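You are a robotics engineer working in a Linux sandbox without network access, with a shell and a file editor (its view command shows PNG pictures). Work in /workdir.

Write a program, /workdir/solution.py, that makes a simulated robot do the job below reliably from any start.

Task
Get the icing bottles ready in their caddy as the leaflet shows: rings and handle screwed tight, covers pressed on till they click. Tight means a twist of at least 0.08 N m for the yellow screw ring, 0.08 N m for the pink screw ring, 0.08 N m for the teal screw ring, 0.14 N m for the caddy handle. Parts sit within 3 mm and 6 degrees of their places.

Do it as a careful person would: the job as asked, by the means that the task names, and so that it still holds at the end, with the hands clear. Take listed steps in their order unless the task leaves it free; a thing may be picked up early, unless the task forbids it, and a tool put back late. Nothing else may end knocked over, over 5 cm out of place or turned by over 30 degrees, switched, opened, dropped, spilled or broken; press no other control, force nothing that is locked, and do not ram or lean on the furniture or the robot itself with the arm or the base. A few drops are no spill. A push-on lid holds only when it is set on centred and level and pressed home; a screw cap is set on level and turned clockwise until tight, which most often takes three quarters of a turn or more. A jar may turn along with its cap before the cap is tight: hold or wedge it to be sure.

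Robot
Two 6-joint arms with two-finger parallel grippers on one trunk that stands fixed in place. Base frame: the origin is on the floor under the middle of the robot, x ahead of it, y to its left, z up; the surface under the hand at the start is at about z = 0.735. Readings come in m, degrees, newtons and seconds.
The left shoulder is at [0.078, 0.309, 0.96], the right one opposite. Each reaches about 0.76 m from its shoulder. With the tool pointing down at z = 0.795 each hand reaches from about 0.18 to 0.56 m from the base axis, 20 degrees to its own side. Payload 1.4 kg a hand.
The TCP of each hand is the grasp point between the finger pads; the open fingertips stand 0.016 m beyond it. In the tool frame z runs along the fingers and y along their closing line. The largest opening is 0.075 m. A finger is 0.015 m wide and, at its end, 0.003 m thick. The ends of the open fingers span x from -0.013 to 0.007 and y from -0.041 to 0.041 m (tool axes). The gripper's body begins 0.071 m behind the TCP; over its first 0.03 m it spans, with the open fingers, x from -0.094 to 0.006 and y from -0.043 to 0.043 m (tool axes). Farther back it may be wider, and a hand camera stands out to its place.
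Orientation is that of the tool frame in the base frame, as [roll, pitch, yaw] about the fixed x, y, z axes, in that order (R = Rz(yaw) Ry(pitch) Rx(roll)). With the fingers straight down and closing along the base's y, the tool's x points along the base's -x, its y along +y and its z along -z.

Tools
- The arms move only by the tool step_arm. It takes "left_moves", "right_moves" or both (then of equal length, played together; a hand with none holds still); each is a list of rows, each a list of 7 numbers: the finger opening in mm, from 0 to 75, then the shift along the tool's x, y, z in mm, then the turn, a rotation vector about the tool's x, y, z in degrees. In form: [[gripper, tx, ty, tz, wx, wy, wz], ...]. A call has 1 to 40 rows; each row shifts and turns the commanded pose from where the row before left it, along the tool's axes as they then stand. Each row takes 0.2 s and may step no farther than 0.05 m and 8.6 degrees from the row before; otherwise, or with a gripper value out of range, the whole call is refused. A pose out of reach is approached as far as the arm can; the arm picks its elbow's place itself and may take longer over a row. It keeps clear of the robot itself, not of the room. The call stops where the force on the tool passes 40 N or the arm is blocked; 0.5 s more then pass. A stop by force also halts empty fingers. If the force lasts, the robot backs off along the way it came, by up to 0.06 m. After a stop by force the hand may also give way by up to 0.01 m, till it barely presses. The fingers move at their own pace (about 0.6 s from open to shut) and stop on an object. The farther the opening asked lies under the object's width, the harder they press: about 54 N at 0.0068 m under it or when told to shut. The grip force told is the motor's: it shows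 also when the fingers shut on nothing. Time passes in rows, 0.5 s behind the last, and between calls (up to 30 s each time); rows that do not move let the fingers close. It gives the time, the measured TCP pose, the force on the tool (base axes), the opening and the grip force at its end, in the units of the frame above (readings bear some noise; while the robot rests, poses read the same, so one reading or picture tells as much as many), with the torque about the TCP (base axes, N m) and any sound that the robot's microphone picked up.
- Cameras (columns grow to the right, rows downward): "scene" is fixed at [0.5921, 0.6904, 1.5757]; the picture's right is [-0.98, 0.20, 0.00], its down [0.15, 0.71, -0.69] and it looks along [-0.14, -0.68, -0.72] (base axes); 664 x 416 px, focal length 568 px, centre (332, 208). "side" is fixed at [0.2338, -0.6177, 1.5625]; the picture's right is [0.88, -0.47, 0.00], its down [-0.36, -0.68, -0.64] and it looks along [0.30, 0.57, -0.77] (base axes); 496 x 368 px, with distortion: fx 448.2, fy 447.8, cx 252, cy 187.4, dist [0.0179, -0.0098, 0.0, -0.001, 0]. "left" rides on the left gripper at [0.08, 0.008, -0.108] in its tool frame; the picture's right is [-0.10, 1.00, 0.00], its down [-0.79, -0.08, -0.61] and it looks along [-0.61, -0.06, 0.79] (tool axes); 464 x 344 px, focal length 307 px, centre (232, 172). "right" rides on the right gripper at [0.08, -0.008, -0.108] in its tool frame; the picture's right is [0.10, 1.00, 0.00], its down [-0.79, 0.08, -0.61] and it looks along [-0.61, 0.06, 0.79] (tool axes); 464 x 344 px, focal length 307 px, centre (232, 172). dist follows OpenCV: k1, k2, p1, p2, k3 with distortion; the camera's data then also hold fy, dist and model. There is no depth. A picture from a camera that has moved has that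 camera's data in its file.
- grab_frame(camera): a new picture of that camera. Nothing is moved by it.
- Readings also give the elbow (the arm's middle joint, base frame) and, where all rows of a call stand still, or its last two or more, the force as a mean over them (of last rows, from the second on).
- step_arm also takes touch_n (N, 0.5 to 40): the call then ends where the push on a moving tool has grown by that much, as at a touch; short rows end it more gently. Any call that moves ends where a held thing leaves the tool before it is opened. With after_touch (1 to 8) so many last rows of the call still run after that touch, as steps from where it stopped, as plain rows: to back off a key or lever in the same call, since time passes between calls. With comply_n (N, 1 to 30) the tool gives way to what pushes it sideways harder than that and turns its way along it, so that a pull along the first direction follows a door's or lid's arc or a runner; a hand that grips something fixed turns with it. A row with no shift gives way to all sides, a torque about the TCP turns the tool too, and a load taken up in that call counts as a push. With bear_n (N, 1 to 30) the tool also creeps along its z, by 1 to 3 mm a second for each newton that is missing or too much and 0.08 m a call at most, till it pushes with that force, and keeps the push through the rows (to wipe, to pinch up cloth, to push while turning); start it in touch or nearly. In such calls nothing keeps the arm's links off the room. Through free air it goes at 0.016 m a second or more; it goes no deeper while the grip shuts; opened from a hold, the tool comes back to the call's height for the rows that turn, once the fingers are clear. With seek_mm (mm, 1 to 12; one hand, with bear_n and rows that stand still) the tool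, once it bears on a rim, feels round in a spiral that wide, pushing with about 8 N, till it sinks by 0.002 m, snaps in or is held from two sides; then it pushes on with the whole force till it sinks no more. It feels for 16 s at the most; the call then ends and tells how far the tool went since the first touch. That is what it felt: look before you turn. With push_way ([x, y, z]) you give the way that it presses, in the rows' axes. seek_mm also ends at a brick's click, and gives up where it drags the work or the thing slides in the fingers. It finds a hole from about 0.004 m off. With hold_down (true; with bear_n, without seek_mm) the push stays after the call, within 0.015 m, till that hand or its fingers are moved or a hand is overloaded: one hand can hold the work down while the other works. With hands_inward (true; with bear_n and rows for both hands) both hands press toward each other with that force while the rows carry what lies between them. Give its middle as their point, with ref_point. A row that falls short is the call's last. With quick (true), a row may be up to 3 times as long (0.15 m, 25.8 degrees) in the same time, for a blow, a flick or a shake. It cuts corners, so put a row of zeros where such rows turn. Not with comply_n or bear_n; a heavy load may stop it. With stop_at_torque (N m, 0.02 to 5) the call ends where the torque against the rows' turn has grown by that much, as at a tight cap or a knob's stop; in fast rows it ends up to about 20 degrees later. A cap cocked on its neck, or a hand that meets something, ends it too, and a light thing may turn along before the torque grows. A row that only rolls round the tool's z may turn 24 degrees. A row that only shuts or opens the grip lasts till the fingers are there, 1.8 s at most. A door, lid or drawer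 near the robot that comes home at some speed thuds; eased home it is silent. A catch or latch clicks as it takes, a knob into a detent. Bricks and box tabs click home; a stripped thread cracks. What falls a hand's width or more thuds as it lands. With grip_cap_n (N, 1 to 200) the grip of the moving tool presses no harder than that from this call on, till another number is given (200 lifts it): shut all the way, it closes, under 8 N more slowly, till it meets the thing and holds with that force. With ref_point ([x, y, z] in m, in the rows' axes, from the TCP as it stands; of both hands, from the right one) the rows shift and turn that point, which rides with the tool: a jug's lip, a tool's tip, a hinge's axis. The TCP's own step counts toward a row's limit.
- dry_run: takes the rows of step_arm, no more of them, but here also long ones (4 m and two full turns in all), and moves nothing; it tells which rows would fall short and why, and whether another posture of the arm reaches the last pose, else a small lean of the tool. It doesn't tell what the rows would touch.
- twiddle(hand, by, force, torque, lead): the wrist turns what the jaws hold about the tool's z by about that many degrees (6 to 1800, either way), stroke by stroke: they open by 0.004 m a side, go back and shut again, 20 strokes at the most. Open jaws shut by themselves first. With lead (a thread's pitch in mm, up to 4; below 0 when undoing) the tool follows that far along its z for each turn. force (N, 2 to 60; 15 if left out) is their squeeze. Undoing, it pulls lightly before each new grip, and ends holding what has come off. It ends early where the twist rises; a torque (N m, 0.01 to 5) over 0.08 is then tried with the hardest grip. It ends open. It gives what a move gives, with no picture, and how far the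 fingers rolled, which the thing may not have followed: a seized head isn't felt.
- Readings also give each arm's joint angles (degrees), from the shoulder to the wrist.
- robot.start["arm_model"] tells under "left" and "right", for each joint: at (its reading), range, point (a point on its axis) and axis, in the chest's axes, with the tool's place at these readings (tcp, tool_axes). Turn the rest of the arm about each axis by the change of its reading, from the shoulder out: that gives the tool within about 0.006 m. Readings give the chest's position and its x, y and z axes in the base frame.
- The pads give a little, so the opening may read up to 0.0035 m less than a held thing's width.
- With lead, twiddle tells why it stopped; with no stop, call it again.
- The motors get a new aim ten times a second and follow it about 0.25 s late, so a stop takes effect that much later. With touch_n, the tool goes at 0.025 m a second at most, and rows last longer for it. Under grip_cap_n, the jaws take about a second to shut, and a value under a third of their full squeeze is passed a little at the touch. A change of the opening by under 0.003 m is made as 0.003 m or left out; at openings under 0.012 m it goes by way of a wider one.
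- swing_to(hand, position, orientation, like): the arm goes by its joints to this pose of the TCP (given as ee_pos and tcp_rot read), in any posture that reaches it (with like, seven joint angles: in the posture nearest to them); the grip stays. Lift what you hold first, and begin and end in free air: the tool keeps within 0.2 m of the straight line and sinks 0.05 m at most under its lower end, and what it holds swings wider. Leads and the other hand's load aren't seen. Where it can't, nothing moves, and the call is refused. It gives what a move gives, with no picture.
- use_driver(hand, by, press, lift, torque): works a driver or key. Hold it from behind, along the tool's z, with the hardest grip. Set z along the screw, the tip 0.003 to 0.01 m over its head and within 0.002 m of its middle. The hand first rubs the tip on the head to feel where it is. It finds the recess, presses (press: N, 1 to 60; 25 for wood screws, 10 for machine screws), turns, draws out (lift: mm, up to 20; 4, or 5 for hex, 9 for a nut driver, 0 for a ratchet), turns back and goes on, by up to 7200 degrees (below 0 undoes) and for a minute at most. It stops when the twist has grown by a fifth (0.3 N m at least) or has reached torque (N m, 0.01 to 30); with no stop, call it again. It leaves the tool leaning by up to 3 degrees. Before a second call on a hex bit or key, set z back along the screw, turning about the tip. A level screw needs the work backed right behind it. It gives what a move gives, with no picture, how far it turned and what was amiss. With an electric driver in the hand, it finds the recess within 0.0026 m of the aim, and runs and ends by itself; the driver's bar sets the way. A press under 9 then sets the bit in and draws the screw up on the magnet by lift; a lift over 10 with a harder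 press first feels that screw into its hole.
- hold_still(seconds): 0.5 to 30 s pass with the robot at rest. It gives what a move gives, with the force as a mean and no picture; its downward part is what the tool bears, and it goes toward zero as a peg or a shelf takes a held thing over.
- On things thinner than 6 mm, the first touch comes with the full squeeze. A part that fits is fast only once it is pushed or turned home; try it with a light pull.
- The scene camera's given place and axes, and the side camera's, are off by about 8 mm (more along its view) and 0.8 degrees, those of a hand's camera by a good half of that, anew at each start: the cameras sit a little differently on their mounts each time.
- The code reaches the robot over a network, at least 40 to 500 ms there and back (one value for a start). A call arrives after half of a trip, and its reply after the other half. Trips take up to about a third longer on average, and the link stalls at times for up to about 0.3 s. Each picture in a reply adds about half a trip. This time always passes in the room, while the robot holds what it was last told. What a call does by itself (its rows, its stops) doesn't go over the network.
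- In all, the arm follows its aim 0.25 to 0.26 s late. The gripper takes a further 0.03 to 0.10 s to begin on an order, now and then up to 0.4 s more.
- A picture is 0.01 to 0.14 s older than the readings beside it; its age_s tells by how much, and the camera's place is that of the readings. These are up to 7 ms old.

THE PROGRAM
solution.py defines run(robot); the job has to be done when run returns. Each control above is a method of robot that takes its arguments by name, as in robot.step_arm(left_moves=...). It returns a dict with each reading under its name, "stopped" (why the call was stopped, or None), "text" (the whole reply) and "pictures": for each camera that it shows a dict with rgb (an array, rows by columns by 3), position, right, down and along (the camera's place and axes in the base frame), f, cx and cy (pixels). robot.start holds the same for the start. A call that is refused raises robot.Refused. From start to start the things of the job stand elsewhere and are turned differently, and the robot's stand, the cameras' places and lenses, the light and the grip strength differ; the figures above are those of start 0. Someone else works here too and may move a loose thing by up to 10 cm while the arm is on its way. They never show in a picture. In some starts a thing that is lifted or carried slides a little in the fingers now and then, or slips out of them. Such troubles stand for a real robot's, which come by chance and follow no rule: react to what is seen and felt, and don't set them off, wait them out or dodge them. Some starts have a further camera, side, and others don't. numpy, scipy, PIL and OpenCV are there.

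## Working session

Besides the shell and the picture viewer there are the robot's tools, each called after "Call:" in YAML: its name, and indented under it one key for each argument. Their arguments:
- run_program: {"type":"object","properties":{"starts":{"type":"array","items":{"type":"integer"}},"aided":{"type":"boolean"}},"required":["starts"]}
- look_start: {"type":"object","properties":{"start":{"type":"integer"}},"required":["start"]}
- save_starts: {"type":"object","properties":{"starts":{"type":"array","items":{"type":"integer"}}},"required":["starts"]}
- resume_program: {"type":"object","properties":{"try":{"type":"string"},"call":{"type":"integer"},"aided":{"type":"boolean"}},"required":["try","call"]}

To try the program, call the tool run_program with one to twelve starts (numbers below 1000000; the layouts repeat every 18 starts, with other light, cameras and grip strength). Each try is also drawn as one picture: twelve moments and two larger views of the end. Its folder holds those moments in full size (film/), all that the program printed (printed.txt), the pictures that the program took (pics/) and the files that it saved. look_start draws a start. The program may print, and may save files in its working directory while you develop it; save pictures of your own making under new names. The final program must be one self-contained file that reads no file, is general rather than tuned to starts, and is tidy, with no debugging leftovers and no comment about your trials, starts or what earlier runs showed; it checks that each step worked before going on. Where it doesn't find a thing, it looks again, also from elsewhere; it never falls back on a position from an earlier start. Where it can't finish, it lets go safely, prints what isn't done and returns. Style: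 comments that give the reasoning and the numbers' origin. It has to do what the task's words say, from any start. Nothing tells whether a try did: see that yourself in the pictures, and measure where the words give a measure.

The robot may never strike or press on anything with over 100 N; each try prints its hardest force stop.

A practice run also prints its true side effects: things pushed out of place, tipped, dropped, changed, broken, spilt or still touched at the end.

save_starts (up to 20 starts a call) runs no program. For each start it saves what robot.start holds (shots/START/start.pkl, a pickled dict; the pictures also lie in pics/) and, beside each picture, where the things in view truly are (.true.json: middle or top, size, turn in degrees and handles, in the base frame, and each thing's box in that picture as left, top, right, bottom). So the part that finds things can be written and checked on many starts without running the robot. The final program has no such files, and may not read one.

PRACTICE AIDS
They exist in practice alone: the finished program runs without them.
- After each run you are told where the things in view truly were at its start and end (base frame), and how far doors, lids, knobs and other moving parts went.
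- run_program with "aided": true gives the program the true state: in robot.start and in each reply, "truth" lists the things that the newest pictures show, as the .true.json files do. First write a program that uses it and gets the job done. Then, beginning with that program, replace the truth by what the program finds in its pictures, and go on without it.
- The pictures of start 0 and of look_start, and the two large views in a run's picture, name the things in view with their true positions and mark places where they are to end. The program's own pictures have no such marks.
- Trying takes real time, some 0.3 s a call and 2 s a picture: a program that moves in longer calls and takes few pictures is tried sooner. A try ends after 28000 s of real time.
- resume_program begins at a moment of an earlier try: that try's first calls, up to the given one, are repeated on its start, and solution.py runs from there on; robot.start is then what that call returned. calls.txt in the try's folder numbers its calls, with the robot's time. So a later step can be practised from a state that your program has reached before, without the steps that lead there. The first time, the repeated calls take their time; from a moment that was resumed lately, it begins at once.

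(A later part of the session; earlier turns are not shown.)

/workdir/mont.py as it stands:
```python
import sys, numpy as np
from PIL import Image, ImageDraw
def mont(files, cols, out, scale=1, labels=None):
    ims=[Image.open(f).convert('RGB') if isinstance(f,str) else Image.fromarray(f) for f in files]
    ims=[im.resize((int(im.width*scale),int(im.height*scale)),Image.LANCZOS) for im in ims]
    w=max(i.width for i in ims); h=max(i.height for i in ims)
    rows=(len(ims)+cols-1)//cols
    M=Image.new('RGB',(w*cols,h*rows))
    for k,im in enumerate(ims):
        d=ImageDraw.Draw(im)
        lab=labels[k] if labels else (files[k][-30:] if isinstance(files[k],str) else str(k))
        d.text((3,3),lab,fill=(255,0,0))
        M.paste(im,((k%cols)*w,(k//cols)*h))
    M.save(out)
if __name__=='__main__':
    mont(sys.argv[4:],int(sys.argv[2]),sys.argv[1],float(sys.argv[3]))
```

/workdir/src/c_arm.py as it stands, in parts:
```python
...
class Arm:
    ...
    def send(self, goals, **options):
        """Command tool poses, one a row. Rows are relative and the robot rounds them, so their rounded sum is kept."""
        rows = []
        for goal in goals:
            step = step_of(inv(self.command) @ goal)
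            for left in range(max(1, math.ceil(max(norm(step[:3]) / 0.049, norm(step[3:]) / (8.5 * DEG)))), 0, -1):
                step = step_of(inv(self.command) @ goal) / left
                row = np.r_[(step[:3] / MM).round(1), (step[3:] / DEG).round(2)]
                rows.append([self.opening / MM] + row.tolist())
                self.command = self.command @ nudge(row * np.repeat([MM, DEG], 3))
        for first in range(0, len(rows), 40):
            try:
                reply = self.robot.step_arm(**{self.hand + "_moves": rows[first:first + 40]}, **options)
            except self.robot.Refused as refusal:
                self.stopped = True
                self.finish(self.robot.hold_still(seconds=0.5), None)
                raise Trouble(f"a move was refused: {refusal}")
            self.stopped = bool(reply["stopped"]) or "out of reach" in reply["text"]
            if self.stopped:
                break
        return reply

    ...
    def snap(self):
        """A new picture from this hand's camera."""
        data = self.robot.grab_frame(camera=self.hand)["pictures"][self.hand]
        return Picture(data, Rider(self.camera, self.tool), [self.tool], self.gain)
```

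View /workdir/tmp/m.png

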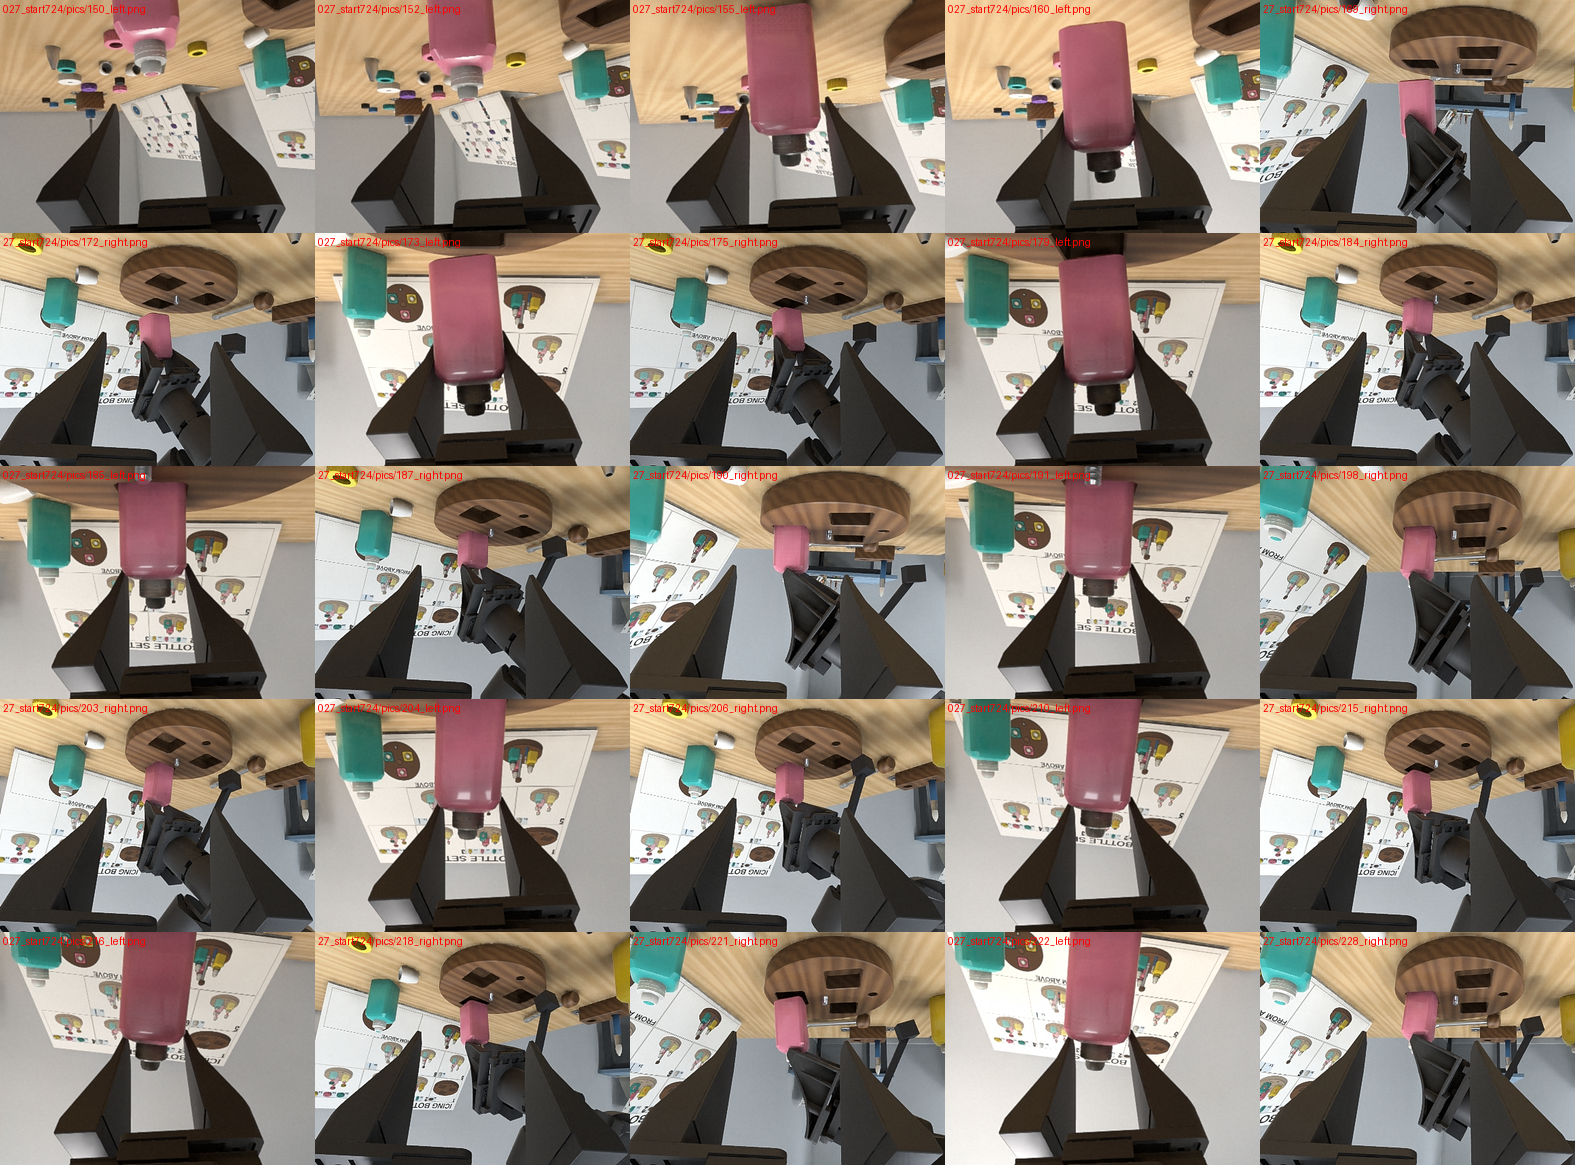

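View /workdir/runs/027_start719/film.png

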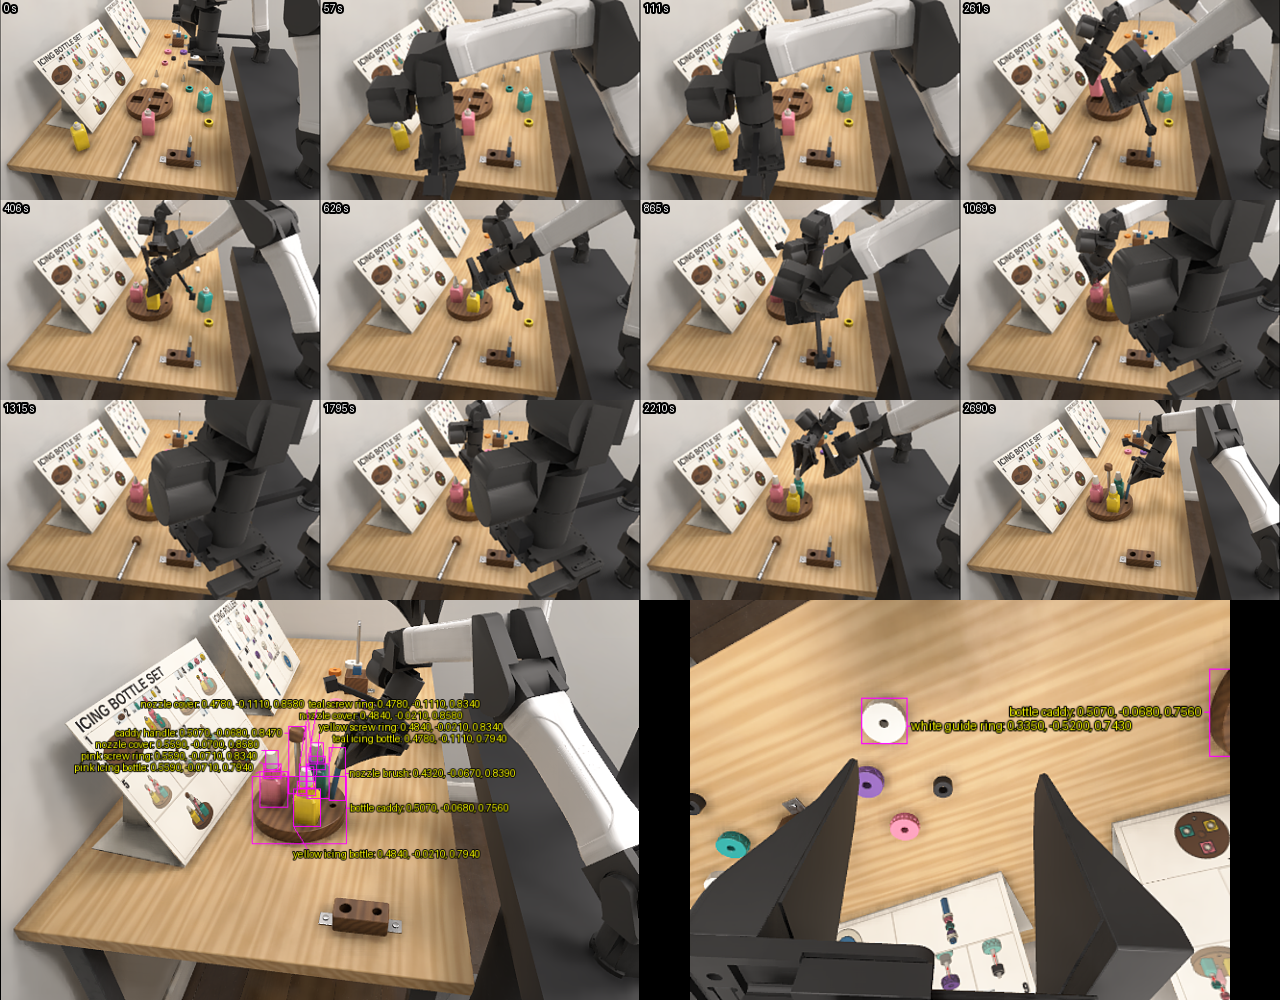

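```bash
cd /workdir && tail -150 runs/027_start719/calls.txt | tr '\n' ';' | sed 's/step_arm/S/g; s/grab_frame/G/g; s/hold_still/H/g; s/ s / /g'; echo; ls runs/027_start719/pics | grep png | sort -n | tail -60 | tr '\n' ' '; echo; cat src/c_arm.py
```

```text
1069 2308.8 G;1070 2308.8 G;1071 2312.1 S;1072 2314.7 S;1073 2316.7 S;1074 2318.4 S;1075 2320.8 S;1076 2320.9 G;1077 2324.2 S;1078 2328.8 S;1079 2328.8 G;1080 2328.9 G;1081 2333.7 S;1082 2334.9 S;1083 2336.3 S;1084 2338.2 S;1085 2340.1 S;1086 2345.1 S;1087 2349.3 S;1088 2350.3 H;1089 2351.4 H;1090 2351.4 G;1091 2353.3 S;1092 2353.3 G;1093 2355.1 S;1094 2355.2 G;1095 2357.8 S;1096 2359.3 S;1097 2361.5 S;1098 2367.3 S;1099 2368.5 S;1100 2369.8 S;1101 2375.0 S;1102 2377.2 S;1103 2383.0 S;1104 2384.1 S;1105 2385.3 S;1106 2390.7 S;1107 2393.0 S;1108 2398.8 S;1109 2400.0 S;1110 2401.3 S;1111 2406.5 S;1112 2408.7 S;1113 2414.5 S;1114 2415.6 S;1115 2417.0 S;1116 2422.2 S;1117 2424.3 S;1118 2430.1 S;1119 2431.3 S;1120 2432.6 S;1121 2437.8 S;1122 2440.0 S;1123 2445.8 S;1124 2446.9 S;1125 2448.3 S;1126 2453.7 S;1127 2455.8 S;1128 2461.6 S;1129 2462.8 S;1130 2464.1 S;1131 2469.5 S;1132 2471.7 S;1133 2477.5 S;1134 2478.6 S;1135 2480.0 S;1136 2485.2 S;1137 2487.3 S;1138 2493.1 S;1139 2494.3 S;1140 2495.6 S;1141 2501.0 S;1142 2503.2 S;1143 2509.0 S;1144 2510.1 S;1145 2511.5 S;1146 2516.8 S;1147 2519.0 S;1148 2524.8 S;1149 2526.0 S;1150 2527.3 S;1151 2532.7 S;1152 2534.9 S;1153 2537.6 S;1154 2540.2 S;1155 2542.8 S;1156 2545.3 S;1157 2546.5 S;1158 2547.9 S;1159 2549.8 S;1160 2555.6 S;1161 2556.7 H;1162 2556.7 G;1163 2556.8 G;1164 2564.0 S;1165 2564.1 G;1166 2565.9 S;1167 2566.0 G;1168 2568.0 S;1169 2568.0 G;1170 2570.6 S;1171 2572.4 S;1172 2574.4 S;1173 2576.5 S;1174 2576.6 G;1175 2579.4 S;1176 2583.6 S;1177 2586.0 S;1178 2594.6 S;1179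 2598.9 S;1180 2602.1 S;1181 2603.2 H;1182 2604.3 S;1183 2610.3 S;1184 2610.3 G;1185 2612.2 S;1186 2613.3 S;1187 2614.6 swing_to;1188 2615.4 S;1189 2616.5 S;1190 2617.8 swing_to;1191 2618.6 S;1192 2619.7 S;1193 2624.8 swing_to;1194 2625.5 S;1195 2626.7 S;1196 2631.8 swing_to;1197 2632.5 S;1198 2633.7 S;1199 2638.7 swing_to;1200 2639.5 S;1201 2640.7 S;1202 2645.9 swing_to;1203 2646.6 S;1204 2647.8 S;1205 2652.9 swing_to;1206 2653.7 S;1207 2654.9 S;1208 2660.1 swing_to;1209 2660.9 S;1210 2662.1 S;1211 2667.2 swing_to;1212 2667.9 S;1213 2669.1 S;1214 2674.2 S;1215 2679.3 S;1216 2684.2 S;1217 2685.0 swing_to;1218 2690.0 S;
1002_left.png 1003_right.png 1005_left.png 1006_right.png 1010_left.png 1011_right.png 1016_left.png 1017_right.png 1022_right.png 1025_right.png 1027_right.png 1035_right.png 1045_left.png 1046_right.png 1048_left.png 1049_right.png 1051_left.png 1052_right.png 1056_left.png 1057_right.png 1062_left.png 1063_right.png 1067_right.png 1069_right.png 1071_right.png 1076_right.png 1082_left.png 1083_right.png 1085_left.png 1086_right.png 1091_left.png 1092_right.png 1097_left.png 1098_right.png 1104_left.png 1106_left.png 1108_left.png 1113_left.png 1119_right.png 1124_right.png 1125_left.png 1127_right.png 1130_right.png 1131_left.png 1133_right.png 1137_right.png 1138_left.png 1144_right.png 1148_right.png 1149_left.png 1159_right.png 1161_right.png 1163_right.png 1232_left.png 1233_right.png 1235_left.png 1237_left.png 1239_left.png 1244_left.png 1255_right.png 
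# ---------------------------------------------------------------- the hand

FULL_OPENING = 75 * MM
# The point between the pads (mm, tool axes) that is put on a part's axis: well inside the pads for a bottle, and
# 7 to 9 mm above the lowest corner of the fingers for things that are taken close over the table. Toward the end of
# the arm's reach less and less of the fingertips has to do.
DEEP, SHALLOW, TIP, EDGE, BRINK = (-4, 0, 2), (0.5, 0, 9), (2, 0, 13), (3, 0, 15), (4.2, 0, 18.6)
PADS = np.multiply(SHALLOW, MM)
# A finger's outline as (x, thickness, z) in the tool's axes, mm, measured in the hand cameras' pictures.
FINGER_EDGE = [(-56.2, 2.7, -40), (-39.4, 1.55, -22), (-18, 0.1, 1.9), (-4.85, 0, 15.9), (6, 0, 16), (6, 2.8, 16),
               (6.1, 7.55, -11), (6.3, 23.25, -49)]
FINGER_TIP = [(x, t, z) for xs, thick, z in (((-5, 6), 2.8, 16), ((-29.5, 6), 7.6, -11)) for x in xs for t in (0, thick)]
FINGER_ROOT = ([(x, t, -10) for x in (-29, 6.3) for t in (-0.3, 7.9)] + [(6.3, 23.5, -49), (-66, 2, -49)]
               + [(x, t, -72) for x in (-94, 6.3) for t in (-0.3, 23.5)])
PALM = Piece([(x, y, z) for x in (-94, 7) for y in (-48, 48) for z in (-61, -100)], None)


def hand_shape(opening):
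    """The hand as pictures show it, in the tool's frame."""
    shape = [PALM]
    for s in (1, -1):
        edge, tip, root = ((np.array(points) + (0, opening / MM / 2, 0)) * (1, s, 1)
                           for points in (FINGER_EDGE[::s], FINGER_TIP, FINGER_ROOT))
        shape += [Piece(edge, "dark", line=True), Piece(tip, "dark"), Piece(root, None)]
    return shape


def camera_mount(side):
    """The hand camera's pose in the tool's frame, as the task gives it."""
    along = unit([-0.6093, 0.0595 * side, 0.7907])
    right = unit(np.cross(along, UP))
    T = shift(0.08, -0.008 * side, -0.108)
    T[:3, :3] = np.column_stack([right, np.cross(along, right), along])
    return T


# For keeping clear of things the hand is a set of balls (x, y, z, radius). A finger is filled row by row:
# (z, x of its back edge, thickness). The palm, wrist and camera are drawn a few mm larger than they are.
FINGER_BALLS = MM * np.array([
    (x, thick / 2, z, thick / 2)
    for z, back, thick in ((14.6, -5, 2.8), (9, -11.5, 4), (2, -18, 5.2), (-5, -24, 6.4), (-12, -30, 8), (-22, -39, 12),
                           (-35, -51, 17.5), (-49, -68, 23))
    for x in np.linspace(6 - thick / 2, back + thick / 2, math.ceil((6 - back - thick) / max(8.2, 1.2 * thick)) + 1)])
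BODY_BALLS = MM * np.array(
    [(x, y, -81, 23) for x in (-74, -44, -14) for y in (-28, 0, 28)]
    + [(x, y, z, 12) for x in (-84, -4) for y in (-38, 38) for z in (-71, -90)]
    + [(-44, 0, z, 36) for z in (-120, -155, -190)]
    + [(x, 0, -120, 14) for x in (10, 35, 60)] + [(87, y, -117, 14) for y in (-7, 7)])


def finger_balls(opening):
    return np.vstack([(FINGER_BALLS + (0, opening / 2, 0, 0)) * (1, s, 1, 1) for s in (1, -1)])


def carried(T, balls):
    """Where a pose takes a set of balls."""
    points = apply(T, balls[:, :3])
    return np.concatenate([points, np.broadcast_to(balls[:, 3:], points.shape[:-1] + (1,))], -1)


def arm_balls(chain, q):
    """Balls that cover the arm from the elbow to the palm."""
    frames = chain.links(q)
    forearm = np.array([(x, 0, 0.06, 0.045) for x in (0.02, 0.08, 0.135, 0.19, 0.245)])
    wrist = np.array([(0, 0, -0.04, 0.04), (0, 0, -0.074, 0.04)])
    return np.concatenate([carried(frames[2], forearm), carried(frames[3], wrist), carried(frames[6], BODY_BALLS)], -2)


# ---------------------------------------------------------------- moving one arm

# Friction lets each joint rest anywhere within a band about its command, and a moving joint trails at the band's edge.
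# The band's middle and half width, from commands set against readings: a constant part, and a part per N m of load.
BAND_MIDDLE = np.radians([(0, -0.16, -0.12, -0.05, 0, 0), (0, -0.014, 0, 0.16, 0, 0)])
BAND = np.radians([(0.45, 0.51, 1.12, 1.13, 1.05, 0.84), (0, 0.128, 0, 0.29, 0, 0)])
# N m per radian of lag, from the forces read at known lags.
STIFFNESS = np.array([80.0, 80, 80, 10, 10, 10])
# Behind the motor, whose angle is read, each link has some play and sags under its weight (rad per N m).
PLAY = np.radians([0.185, 0.08, 0.015, 0.04, 0.135, 0.08])
SAG = np.radians([0, 0.066, 0.083, 0.344, 0.14, 0])
# Each link's frame, weight (N) and centre, estimated for an arm of this size; only their product with SAG matters.
LINK_WEIGHTS = ((1, 13.7, (0, 0, 0.13)), (2, 9.8, (0.12, 0, 0.05)), (3, 4.4, (0, 0, -0.05)), (4, 3.9, (0, 0, -0.01)),
                (5, 5.9, (-0.005, 0, -0.08)))
# A little under the 0.05 m and 8.6 degrees that a row may have.
ROW_SHIFT, ROW_TURN = 45 * MM, 8.2 * DEG


def weight_torques(chain, q):
    """The torque that the links' weight puts on each joint."""
    frames, twists = chain.links(q), chain.twists(q)
    torque = np.zeros(6)
    for k, weight, centre in LINK_WEIGHTS:
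        torque[:k + 1] += (twists.T @ np.r_[-UP, np.cross(apply(frames[k], centre), -UP)])[:k + 1] * weight
    return torque


def stretch(chain, q):
    """How far the wrist is from the arm's upright axis, in units of 0.33 m."""
    return norm((chain.links(q)[3] - chain.base)[..., :2, 3]) / 0.33


def paced(chain, path, speed=1.0):
    """One posture a row along a path, starting gently and ending slowly so that no joint coasts past its aim."""
    frames = chain.links(path)
    steps = step_of(inv(frames[6][:-1]) @ frames[6][1:])
    joint_steps = np.abs(np.diff(path, axis=0)) / (10 * DEG)
    # A stretched arm has more inertia and swings on after a stop, so its big joints go slower.
    big = np.maximum(norm(np.diff(frames[3][:, :3, 3], axis=0)) / ROW_SHIFT, joint_steps[:, :PITCH].max(1) / 1.5)
    rows = np.max([norm(steps[:, :3]) / ROW_SHIFT, norm(steps[:, 3:]) / ROW_TURN, joint_steps.max(1),
                   big * stretch(chain, path[1:]) ** 2 * min(1, 1.5 * speed)], 0)
    run = np.r_[0, np.cumsum(rows + 1e-9)]
    for n in range(1, 400):
        k = np.arange(n)
        strides = np.minimum(0.9 * speed, np.minimum(0.3 * 2.0 ** np.minimum(k, 9), 0.04 * 2.3 ** np.minimum(k[::-1], 9)))
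        if strides.sum() >= run[-1]:
            break
    at = np.cumsum(strides) / strides.sum() * run[-1]
    return np.column_stack([np.interp(at, run, joint) for joint in path.T])


class Arm:
    """One arm, steered joint by joint. q and T are the posture and the tool's pose as they truly are, not as read.

    command is the pose that the robot was last told, and sure whether that is known exactly. load is the held part,
    and by_tips tells that it was taken with the very ends of the fingers.
    goal is the posture last set out for, and bad_goals are those at which the present step has gone wrong.
    """

    def __init__(self, robot, hand, side):
        self.robot, self.hand, self.side = robot, hand, side
        self.chain, self.plain = TrueChain(side), Chain(side)
        # The task puts the hand cameras off by a good half of 8 mm (more along the view) and 0.8 degrees.
        self.camera, self.gain = Frame(camera_mount(side), mm=(3, 3, 6), deg=0.4), np.ones(3)
        self.play, self.more_lag = np.zeros(6), np.zeros((2, 6))
        self.opening, self.load, self.load_width, self.sure, self.stopped = FULL_OPENING, None, 0.0, False, False
        self.by_tips, self.partner, self.goal, self.bad_goals = False, None, None, []
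        self.take_in(robot.start, np.eye(4))
        self.command = self.plain.fk(self.read)

    def take_in(self, reply, fix, reversal=None):
        """Note a reply. fix: what pictures added to the pose. reversal: reading and play where each joint turned back."""
        self.reply, self.width = reply, reply[self.hand + "_width"]
        T = shift(*reply[self.hand + "_ee_pos"])
        T[:3, :3] = Rotation.from_euler("xyz", reply[self.hand + "_tcp_rot"], degrees=True).as_matrix()
        self.read = self.plain.ik(T)
        if reversal is not None:
            self.play = np.clip(reversal[1] - (self.read - reversal[0]), -PLAY, PLAY)
        self.q = self.read + self.play + SAG * weight_torques(self.plain, self.read)
        self.tool = Frame(np.eye(4), Posture(self.chain, self.q), hand_shape(self.width), mm=1.0, deg=0.15)
        self.tool.local = fix
        if self.load:
            self.load.parent.parent = self.tool

    @property
    def T(self):
        return self.tool.T

    @property
    def in_hand(self):
        """The held part's pose in the tool's frame."""
        return self.load.parent.local @ self.load.local

    def send(self, goals, **options):
        """Command tool poses, one a row. Rows are relative and the robot rounds them, so their rounded sum is kept."""
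        rows = []
        for goal in goals:
            step = step_of(inv(self.command) @ goal)
            for left in range(max(1, math.ceil(max(norm(step[:3]) / 0.049, norm(step[3:]) / (8.5 * DEG)))), 0, -1):
                step = step_of(inv(self.command) @ goal) / left
                row = np.r_[(step[:3] / MM).round(1), (step[3:] / DEG).round(2)]
                rows.append([self.opening / MM] + row.tolist())
                self.command = self.command @ nudge(row * np.repeat([MM, DEG], 3))
        for first in range(0, len(rows), 40):
            try:
                reply = self.robot.step_arm(**{self.hand + "_moves": rows[first:first + 40]}, **options)
            except self.robot.Refused as refusal:
                self.stopped = True
                self.finish(self.robot.hold_still(seconds=0.5), None)
                raise Trouble(f"a move was refused: {refusal}")
            self.stopped = bool(reply["stopped"]) or "out of reach" in reply["text"]
            if self.stopped:
                break
        return reply

    def finish(self, reply, reversal):
        """Note the reply that ended a move."""
        self.take_in(reply, self.tool.local, reversal)
        if self.stopped:
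            # A stop moves the commands of both hands to about where they are.
            self.partner.take_in(reply, self.partner.tool.local)
            for arm in (self, self.partner):
                arm.command, arm.sure = arm.plain.fk(arm.read), False

    def drive(self, postures, bear=0.0, learn=False, **options):
        """Go through postures, one a row, each joint commanded ahead by its lag. Returns whether nothing stopped it.

        bear is a downward force (N), for all rows or for each. With learn, what each joint ends short by is added to its lag.
        """
        if not self.sure:
            self.pin_command()
        q, read, play, way = self.q, self.read, self.play, np.zeros(6)
        reversal, commands = np.array([read, play]), []
        point = apply(inv(self.T), self.load.middle) if self.load else PADS
        lifts = (self.load.weight if self.load else 0) - np.broadcast_to(bear, len(postures))
        for goal, lift in zip(postures, lifts):
            # Starting or reversing a joint costs more error than a thirtieth of a degree gains.
            asked = ((goal - q) * way > 0) | (np.abs(goal - q) > 0.03 * DEG)
            new_way = np.where(asked, np.sign(goal - q), way)
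            reversal = np.where(new_way != way, [read, play], reversal)
            way, q, play = new_way, np.where(asked, goal, q), np.where(asked, -PLAY * new_way, play)
            torque = weight_torques(self.plain, q)
            read = q - SAG * torque - play
            middle = read + BAND_MIDDLE[0] + BAND_MIDDLE[1] * torque
            middle += lift * self.plain.jacobian(q, apply(self.plain.fk(q), point))[Z] / STIFFNESS
            lag = way * (BAND[0] + BAND[1] * np.abs(torque)) + ((way < 0) * self.more_lag[0] + (way > 0) * self.more_lag[1])
            commands.append(middle + lag)
        # Left at the edge of its band a joint slips on by fits, so the command ends well inside it.
        commands = np.clip(commands + [middle + 0.3 * lag] * 2, LOW + DEG, HIGH - DEG)
        commands[:, ELBOW] = np.maximum(commands[:, ELBOW], FORE_BEND + 3 * DEG)
        self.finish(self.send(self.plain.fk(commands), **options), reversal)
        if learn and not self.stopped:
            self.more_lag += np.clip(read - self.read, -0.6 * DEG, 0.6 * DEG) * np.array([way < 0, way > 0])
        return not self.stopped

    def pin_command(self):
        """Command the present posture absolutely, after which the commanded pose is known exactly."""
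        T = self.plain.fk(self.read)
        orientation = Rotation.from_matrix(T[:3, :3]).as_euler("xyz", degrees=True)
        try:
            reply = self.robot.swing_to(hand=self.hand, position=T[:3, 3].tolist(), orientation=orientation.tolist(),
                                        like=np.degrees(np.insert(self.read, 2, 0)).tolist())
        except self.robot.Refused:
            return
        self.command, self.sure, self.stopped = T, True, bool(reply["stopped"])
        self.finish(reply, (self.read, self.play))

    def aversion(self, q):
        """A cost for postures that are like one in which the present step has gone wrong."""
        return sum(2.0 * (np.abs(q - bad).max(-1) < 15 * DEG) for bad in self.bad_goals)

    def joints_for(self, T):
        return self.chain.ik(T @ inv(self.tool.local))

    def go(self, poses, speed, **options):
        """Take the tool straight from pose to pose, or as far as the arm reaches."""
        path = [self.T]
        for T in np.reshape(poses, (-1, 4, 4)):
            step = step_of(inv(path[-1]) @ T)
            n = math.ceil(max(norm(step[:3]) / (10 * MM), norm(step[3:]) / (3 * DEG), 1))
            path += [path[-1] @ nudge(step * k / n) for k in range(1, n + 1)]
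        path = self.joints_for(np.array(path))
        path = path[np.cumsum(np.isnan(path).any(1)) == 0]
        return len(path) > 1 and self.drive(paced(self.chain, path, speed), **options)

    def press(self, force):
        """Bear down on what is between the pads, gradually, and ease off again."""
        ramp_up = np.linspace(0, force, 2 + math.ceil(force / 4))[1:]
        forces = np.r_[ramp_up, force, force, ramp_up[::-1], 0]
        return self.drive([self.q] * len(forces), forces)

    def plan_drop(self, goal, point):
        """The turn of each joint that takes a point on the tool to where the goal has it, by shoulder and wrist alone."""
        joints, q = [SHOULDER, PITCH, SWING, ROLL], self.q.copy()
        for _ in range(3):
            T = self.chain.fk(q) @ self.tool.local
            miss = np.r_[apply(goal, point) - apply(T, point), step_of(goal @ inv(T))[5]]
            q[joints] += np.linalg.solve(self.chain.jacobian(q, apply(T, point))[np.ix_([0, 1, 2, 5], joints)], miss)
        return q - self.q

    def line_up(self, goal, point, tolerance):
        """Set the wrist so that lowering the shoulder alone will take a point on the tool to its goal.

        The big joints move in jumps worth some millimetres. The wrist's land within 0.1 degree after a short run-up.
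        """
        way = np.zeros(6)
        for _ in range(6):
            change = self.plan_drop(goal, point) * (np.arange(6) >= PITCH)
            lever = norm(self.chain.jacobian(self.q, apply(self.T, point))[:2].T)
            change *= np.abs(change) * np.maximum(lever, 0.04) > tolerance
            if not change.any():
                return True
            way = np.where(way == 0, np.sign(change), way)
            back = np.where(change == 0, 0, way * np.minimum(way * change - DEG, 0))
            run_up = [back / 2, back, back] * bool(back.any())
            ease = [back + (change - back) * k for k in (0.04, 0.4, 0.75, 0.92, 1)]
            if not self.drive(self.q + np.array(run_up + ease), learn=True):
                break
        return False

    def drop(self, goal, point, **options):
        """Lower the shoulder alone until the point is level with its goal."""
        change = self.plan_drop(goal, point) * (np.arange(6) == SHOULDER)
        return self.drive(paced(self.chain, self.q + np.array([0 * change, change]), 0.1), **options)

    def settle(self):
        """Wait until the arm has stopped swinging."""
        for _ in range(4):
            before = self.T
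            self.take_in(self.robot.hold_still(seconds=0.5), self.tool.local, (self.read, self.play))
            if norm((self.T - before)[:3, 3]) < 0.5 * MM:
                break

    def set_fingers(self, opening, **options):
        self.opening = opening
        self.finish(self.send([self.command] * 3, **options), (self.read, self.play))

    def snap(self):
        """A new picture from this hand's camera."""
        data = self.robot.grab_frame(camera=self.hand)["pictures"][self.hand]
        return Picture(data, Rider(self.camera, self.tool), [self.tool], self.gain)
```

```bash
cd /workdir && cat src/d_room.py; sed -n 95,176p src/a_geo.py
```

```text
# ---------------------------------------------------------------- keeping clear of things

# Gaps over this make no difference to any choice, so they aren't worked out.
FAR = 0.05
# The robot itself refuses to bring its arms nearer to each other than about 55 mm between these balls.
ARM_GAP = 0.075


def gap_to_posts(balls, posts):
    """The least gap, up to FAR, between each set of balls and the posts.

    A post is a prism on the table over a line with a margin round it: (x0, y0, x1, y1, margin, z of its top).
    """
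    x, y, z, radius = balls.reshape(-1, 4).T
    gap = np.full(len(x), FAR)
    for x0, y0, x1, y1, margin, top in posts:
        ex, ey = x1 - x0, y1 - y0
        span = margin + radius + FAR
        near = np.nonzero((z - radius < top + FAR) & (np.abs(x - x0 - ex / 2) < span + abs(ex) / 2)
                          & (np.abs(y - y0 - ey / 2) < span + abs(ey) / 2))[0]
        dx, dy, above = x[near] - x0, y[near] - y0, z[near] - top
        t = np.clip((dx * ex + dy * ey) / (ex * ex + ey * ey + 1e-12), 0, 1)
        beside = np.hypot(dx - t * ex, dy - t * ey) - margin
        distance = np.where((beside > 0) & (above > 0), np.hypot(beside, above), np.maximum(beside, above))
        gap[near] = np.minimum(gap[near], distance - radius[near])
    return gap.reshape(balls.shape[:-1]).min(-1)


def height(balls):
    """How high each set of balls is over the table."""
    return (balls[..., Z] - balls[..., 3]).min(-1) - TABLE_Z


def gap_between(balls, fixed):
    """The least gap between each set of balls and the fixed ones."""
    gap = np.full(balls.shape[:-2], np.inf)
    for ball in fixed:
        gap = np.minimum(gap, (norm(balls[..., :3] - ball[:3]) - balls[..., 3]).min(-1) - ball[3])
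    return gap


def bulk_of(arm, q=None):
    """Balls that cover an arm with its fingers and its load, as it stands or in given postures."""
    q = arm.q if q is None else q
    held = [carried(arm.in_hand, arm.load.balls)] if arm.load else []
    hand = np.vstack([finger_balls(max(arm.width, arm.opening))] + held)
    return np.concatenate([arm_balls(arm.chain, q), carried(arm.chain.fk(q), hand)], -2)


def between(a, b):
    """Postures from one to another, 2 degrees apart at most."""
    return np.linspace(a, b, math.ceil(np.abs(b - a).max() / (2 * DEG)) + 2)


def raised(chain, q, level):
    """The postures that lift the tool straight up to a level, drawn in toward the shoulder where reach runs out."""
    T, path = chain.fk(q), [q]
    need = min(chain.joint_room(q), 3 * DEG) - DEG
    inward = unit((chain.base - T)[:3, 3] * (1, 1, 0)) * np.arange(0, 0.03, 0.001)[:, None]
    count = math.ceil((level - T[Z, 3]) / 0.01)
    for rise in [(level - T[Z, 3]) / max(count, 1)] * count:
        options = shift(inward[:, X], inward[:, Y], rise) @ T
        postures = chain.ik(options)
        good = np.nonzero(chain.joint_room(postures) >= need)[0]
        if not len(good):
            break
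        T = options[good[0]]
        path.append(postures[good[0]])


# The robot's own stand: the slab that carries the arms, the post behind its middle, and the two shoulders.
STAND = [(0.07, -0.36, 0.07, 0.36, 0.1, 0.89), (0, -0.05, 0, 0.05, 0.1, 2.0), (0.07, 0.3, 0.07, 0.3, 0.055, 1.02),
         (0.07, -0.3, 0.07, -0.3, 0.055, 1.02)]
# Until the table has been looked over: anything up to 0.145 m tall may stand on it, the leaflets begin 0.7 m ahead,
# and there are taller things off to the right.
UNSEEN = [(0.5, -1, 0.5, 1, 0.4, 0.88), (0.95, -1, 0.95, 1, 0.25, 1.1), (0.2, -0.68, 0.6, -0.68, 0.2, 0.94)]


class Room:
    """The arms and what stands round them.

    parts begins with the caddy; moved lists those that were put aside. fixtures and doubts are posts for other things
    and for where a lost part may stand. free_table maps the distance to the nearest cell that isn't bare table. margin
    is the gap kept on the way from place to place: wide at first, while the arms may be off by a few centimetres.
    """

    def __init__(self, robot):
        self.arms = [Arm(robot, "left", -1), Arm(robot, "right", 1)]
        for arm, partner in zip(self.arms, self.arms[::-1]):
            arm.partner = partner
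        self.parts, self.fixtures, self.free_table, self.margin = [], None, None, 45 * MM
        self.doubts, self.moved = [], []

    @property
    def bodies(self):
        return self.parts + [arm.tool for arm in self.arms]

    def posts(self, but=()):
        """Everything to keep clear of, except what is held and the given parts."""
        if self.fixtures is None:
            return STAND + UNSEEN
        but = list(but) + [arm.load for arm in self.arms]
        # The heights of things well beyond the parts aren't known, so the arms keep out of there.
        places = np.array([part.middle for part in self.parts])
        far, right = max(0.7, places[:, X].max() + 0.035) + 0.25, min(-0.5, places[:, Y].min() - 0.14) - 0.2
        walls = [(far, -1, far, 1, 0.25, 1.1), (0.2, right, 0.6, right, 0.2, 0.94)]
        parts = [post for part in self.parts if part not in but for post in part.posts]
        return STAND + walls + self.fixtures + self.doubts + parts

    def clearance(self, arm, q):
        balls = bulk_of(arm, q)
        return np.minimum(gap_to_posts(balls, self.posts()), height(balls))

    def home(self, arm):
        """A posture out of the other arm's way, high over the table's corner."""
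        return arm.plain.ik(shift(0.27, -0.42 * arm.side, 1.02) @ leaning(-0.5 * arm.side, 0))

    def ways(self, arm, goal):
        """Ways up, across and down to a posture, shortest first: those that cross level, and those that slope or bend."""
        ends = np.array([arm.q, goal])
        heights = arm.chain.fk(ends)[:, Z, 3]
        up, down = (raised(arm.chain, q, heights.min() + 0.4) for q in ends)

        def legs(i, j, bend):
            a, b = up[:i + 1], down[:j + 1]
            via = (1 - bend) * (a[-1] + b[-1]) / 2 + bend * self.home(arm)
            return a, np.vstack([between(a[-1], via), between(via, b[-1])[1:]]), b[::-1]

        rises = np.ceil((heights.min() - heights) / 0.01 + np.arange(0, 40, 2)[:, None]).clip(0).astype(int)
        others = sorted(product(range(0, len(up), 4), range(0, len(down), 4), (0, 0.35, 0.7)),
                        key=lambda way: np.dot(way, (1, 1, 40)))
        return (legs(i, j, 0) for i, j in rises), (legs(*way) for way in others)

    def route(self, arm, goal, shy=False):
        """The legs of the shortest clear way to a posture. With shy, it also keeps off the other arm as that stands.

        Posts have no overhangs, so the way up from a clear pose is clear.
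        """
        if np.isnan(goal).any():
            raise Trouble(f"the {arm.hand} arm doesn't reach there")
        routes, arm.goal = [(-1, None)], goal
        least = min(ARM_GAP, self.apart(arm, arm.q)) - 8 * MM
        for ways in self.ways(arm, goal):
            for legs in ways:
                gap = self.clearance(arm, legs[1]).min()
                if gap > routes[-1][0] and (not shy or self.apart(arm, np.vstack(legs)) > least):
                    routes.append((gap, [leg for leg in legs if len(leg) > 1]))
                    if gap >= self.margin:
                        return routes[-1][1]
            if routes[-1][0] > 0.6 * self.margin:
                break
        if routes[-1][0] < 0.3 * self.margin:
            raise Trouble(f"no clear way for the {arm.hand} arm")
        return next(legs for gap, legs in routes if gap >= routes[-1][0] - 2 * MM)

    def apart(self, arm, postures):
        """The least gap to the other arm in these postures."""
        return gap_between(bulk_of(arm, postures), bulk_of(arm.partner)).min()

    def make_way(self, arm, postures):
        """Send the other arm home if it is in the way of these postures."""
        if self.apart(arm, postures) < ARM_GAP:
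            self.follow(arm.partner, self.route(arm.partner, self.home(arm.partner)))

    def travel(self, arm, goal):
        legs = self.route(arm, goal)
        self.make_way(arm, np.vstack(legs))
        self.follow(arm, legs)

    def follow(self, arm, legs):
        """Go along a route. What was learnt about the arm's errors where it stood doesn't hold elsewhere."""
        arm.more_lag[:], arm.tool.local = 0, np.eye(4)
        for leg in legs:
            if not arm.drive(paced(arm.chain, leg, 0.6 if arm.load else 1)):
                raise Trouble(f"the {arm.hand} arm was stopped on its way: {arm.reply['stopped']}")
        if stretch(arm.chain, arm.q) > 1.25:
            arm.settle()

    def views(self, arm, target, row, distances):
        """Clear postures in which a point shows at a row of the hand's picture, with the camera's place in each."""
        heading, zenith, distance = grid(np.arange(0, 360, 10) * DEG, np.arange(-10, 86, 6) * DEG, distances)
        ray = arm.camera.local[:3, :3] @ unit([0, (row - 172) / 307, 1])
        T = leaning(heading, zenith - math.atan2(-ray[X], ray[Z]))
        eyes = target - apply(T, ray) * distance[:, None]
        T[:, :3, 3] = eyes - apply(T, arm.camera.local[:3, 3])
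        q = arm.chain.ik(T)
        good = arm.chain.joint_room(q) > 5 * DEG
        good[good] = self.clearance(arm, q[good]) > self.margin
        return q[good], eyes[good]



def bearing(v):
    """The direction of a vector as seen from above."""
    return np.arctan2(v[..., Y], v[..., X])


TOOL_DOWN = turn(Y, math.pi)


def leaning(heading, lean):
    """The tool with its closing line level and its fingers leaning from straight down toward heading."""
    return turn(Z, heading) @ turn(Y, -np.asarray(lean)) @ TOOL_DOWN


# ---------------------------------------------------------------- the arms' kinematics

# Link sizes and joint ranges as robot.start["arm_model"] gives them.
UPPER, FORE, FORE_BEND = 0.264, math.hypot(0.245, 0.06), math.atan2(0.06, 0.245)
LOW = np.radians([-148, -88, 2, -88, 2, -118])
HIGH = np.radians([173, 118, 175, 88, 178, 118])
# Joint 0 turns the whole arm about the upright; the last three are the wrist's.
SHOULDER, ELBOW, PITCH, SWING, ROLL = range(1, 6)


def bend_for(span):
    """The angle between upper arm and forearm that puts the wrist so far from the shoulder; NaN if none does."""
    cosine = (span ** 2 - UPPER ** 2 - FORE ** 2) / (2 * UPPER * FORE)
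    return np.arccos(np.where(np.abs(cosine) <= 1, cosine, np.nan))


class Chain:
    """An arm's six joints. side is 1 for the right arm and -1 for the left."""

    def __init__(self, side):
        self.side, self.base, self.zero = side, shift(0.06, -0.3 * side, 0.96), np.zeros(6)
        self.tcp = np.array([-0.044, 0, -0.1663])

    def links(self, q):
        """The frames after each joint, and last the tool's."""
        s, q = self.side, q + self.zero
        frames = [self.base @ turn(Z, s * q[..., 0])]
        for link in (shift(0.02) @ turn(Y, q[..., 1]),
                     shift(0, 0, UPPER) @ turn(Y, q[..., 2] - math.pi / 2),
                     shift(0.245, 0, 0.06) @ turn(Y, q[..., 3] - math.pi / 2),
                     shift(0, 0, -0.074) @ turn(X, -s * (q[..., 4] - math.pi / 2)),
                     turn(Z, -s * q[..., 5]),
                     shift(*self.tcp) @ TOOL_DOWN):
            frames.append(frames[-1] @ link)
        return frames

    def fk(self, q):
        """The tool's pose at given joint angles."""
        return self.links(q)[-1]

    def ik(self, T):
        """Joint angles for a tool pose, elbow up; NaN where it is out of reach."""
        T = inv(self.base) @ T
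        w = apply(T, self.tcp)
        azimuth = bearing(w)
        M = turn(Z, -azimuth) @ T @ TOOL_DOWN
        pitch = np.arctan2(M[..., 0, 2], M[..., 2, 2])
        swing = -np.arcsin(np.clip(M[..., 1, 2], -1, 1))
        roll = np.arctan2(M[..., 1, 0], M[..., 1, 1])
        out, up = norm(w[..., :2]) - 0.02 + 0.074 * np.sin(pitch), w[..., Z] + 0.074 * np.cos(pitch)
        bend = bend_for(np.hypot(out, up))
        shoulder = np.arctan2(out, up) - np.arctan2(FORE * np.sin(bend), UPPER + FORE * np.cos(bend))
        elbow, s = bend + FORE_BEND, self.side
        q = [s * azimuth, shoulder, elbow, math.pi + pitch - shoulder - elbow, math.pi / 2 - s * swing, -s * roll]
        return np.stack(q, -1) - self.zero

    def twists(self, q):
        """Motion of the tool per radian of each joint: rows 0-2 the shift at the origin, rows 3-5 the turn."""
        frames, s = self.links(q), self.side
        axes = np.array([k * f[:3, i] for f, i, k in zip(frames, (Z, Y, Y, Y, X, Z), (s, 1, 1, 1, -s, -s))])
        return np.vstack([np.cross([f[:3, 3] for f in frames[:6]], axes).T, axes.T])

    def jacobian(self, q, point):
        """Shift of a point that rides on the tool (rows 0-2) and turn (rows 3-5), per radian of each joint."""
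        twists = self.twists(q)
        return np.vstack([twists[:3] + np.cross(twists[3:].T, point).T, twists[3:]])
```

```bash
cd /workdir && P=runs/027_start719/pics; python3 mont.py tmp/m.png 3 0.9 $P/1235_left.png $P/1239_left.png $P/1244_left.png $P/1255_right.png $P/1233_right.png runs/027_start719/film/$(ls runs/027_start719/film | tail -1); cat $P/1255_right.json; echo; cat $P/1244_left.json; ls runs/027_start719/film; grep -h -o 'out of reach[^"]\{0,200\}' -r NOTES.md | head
```

```text
{"position": [0.1909, -0.3935, 0.9604], "right": [-0.8092, 0.5808, -0.0883], "down": [0.0701, 0.2447, 0.967], "along": [0.5834, 0.7763, -0.2387], "f": 306.9, "cx": 232.0, "cy": 172.0, "age_s": 0.034}
{"position": [0.3198, 0.1536, 0.9985], "right": [-0.9448, 0.3243, -0.0486], "down": [0.2842, 0.8839, 0.3715], "along": [0.1634, 0.3372, -0.9271], "f": 306.9, "cx": 232.0, "cy": 172.0, "age_s": 0.025}00_0s.png
01_57s.png
02_111s.png
03_261s.png
04_406s.png
05_626s.png
06_865s.png
07_1069s.png
08_1315s.png
09_1795s.png
10_2210s.png
11_2690s.png
out of reach
```

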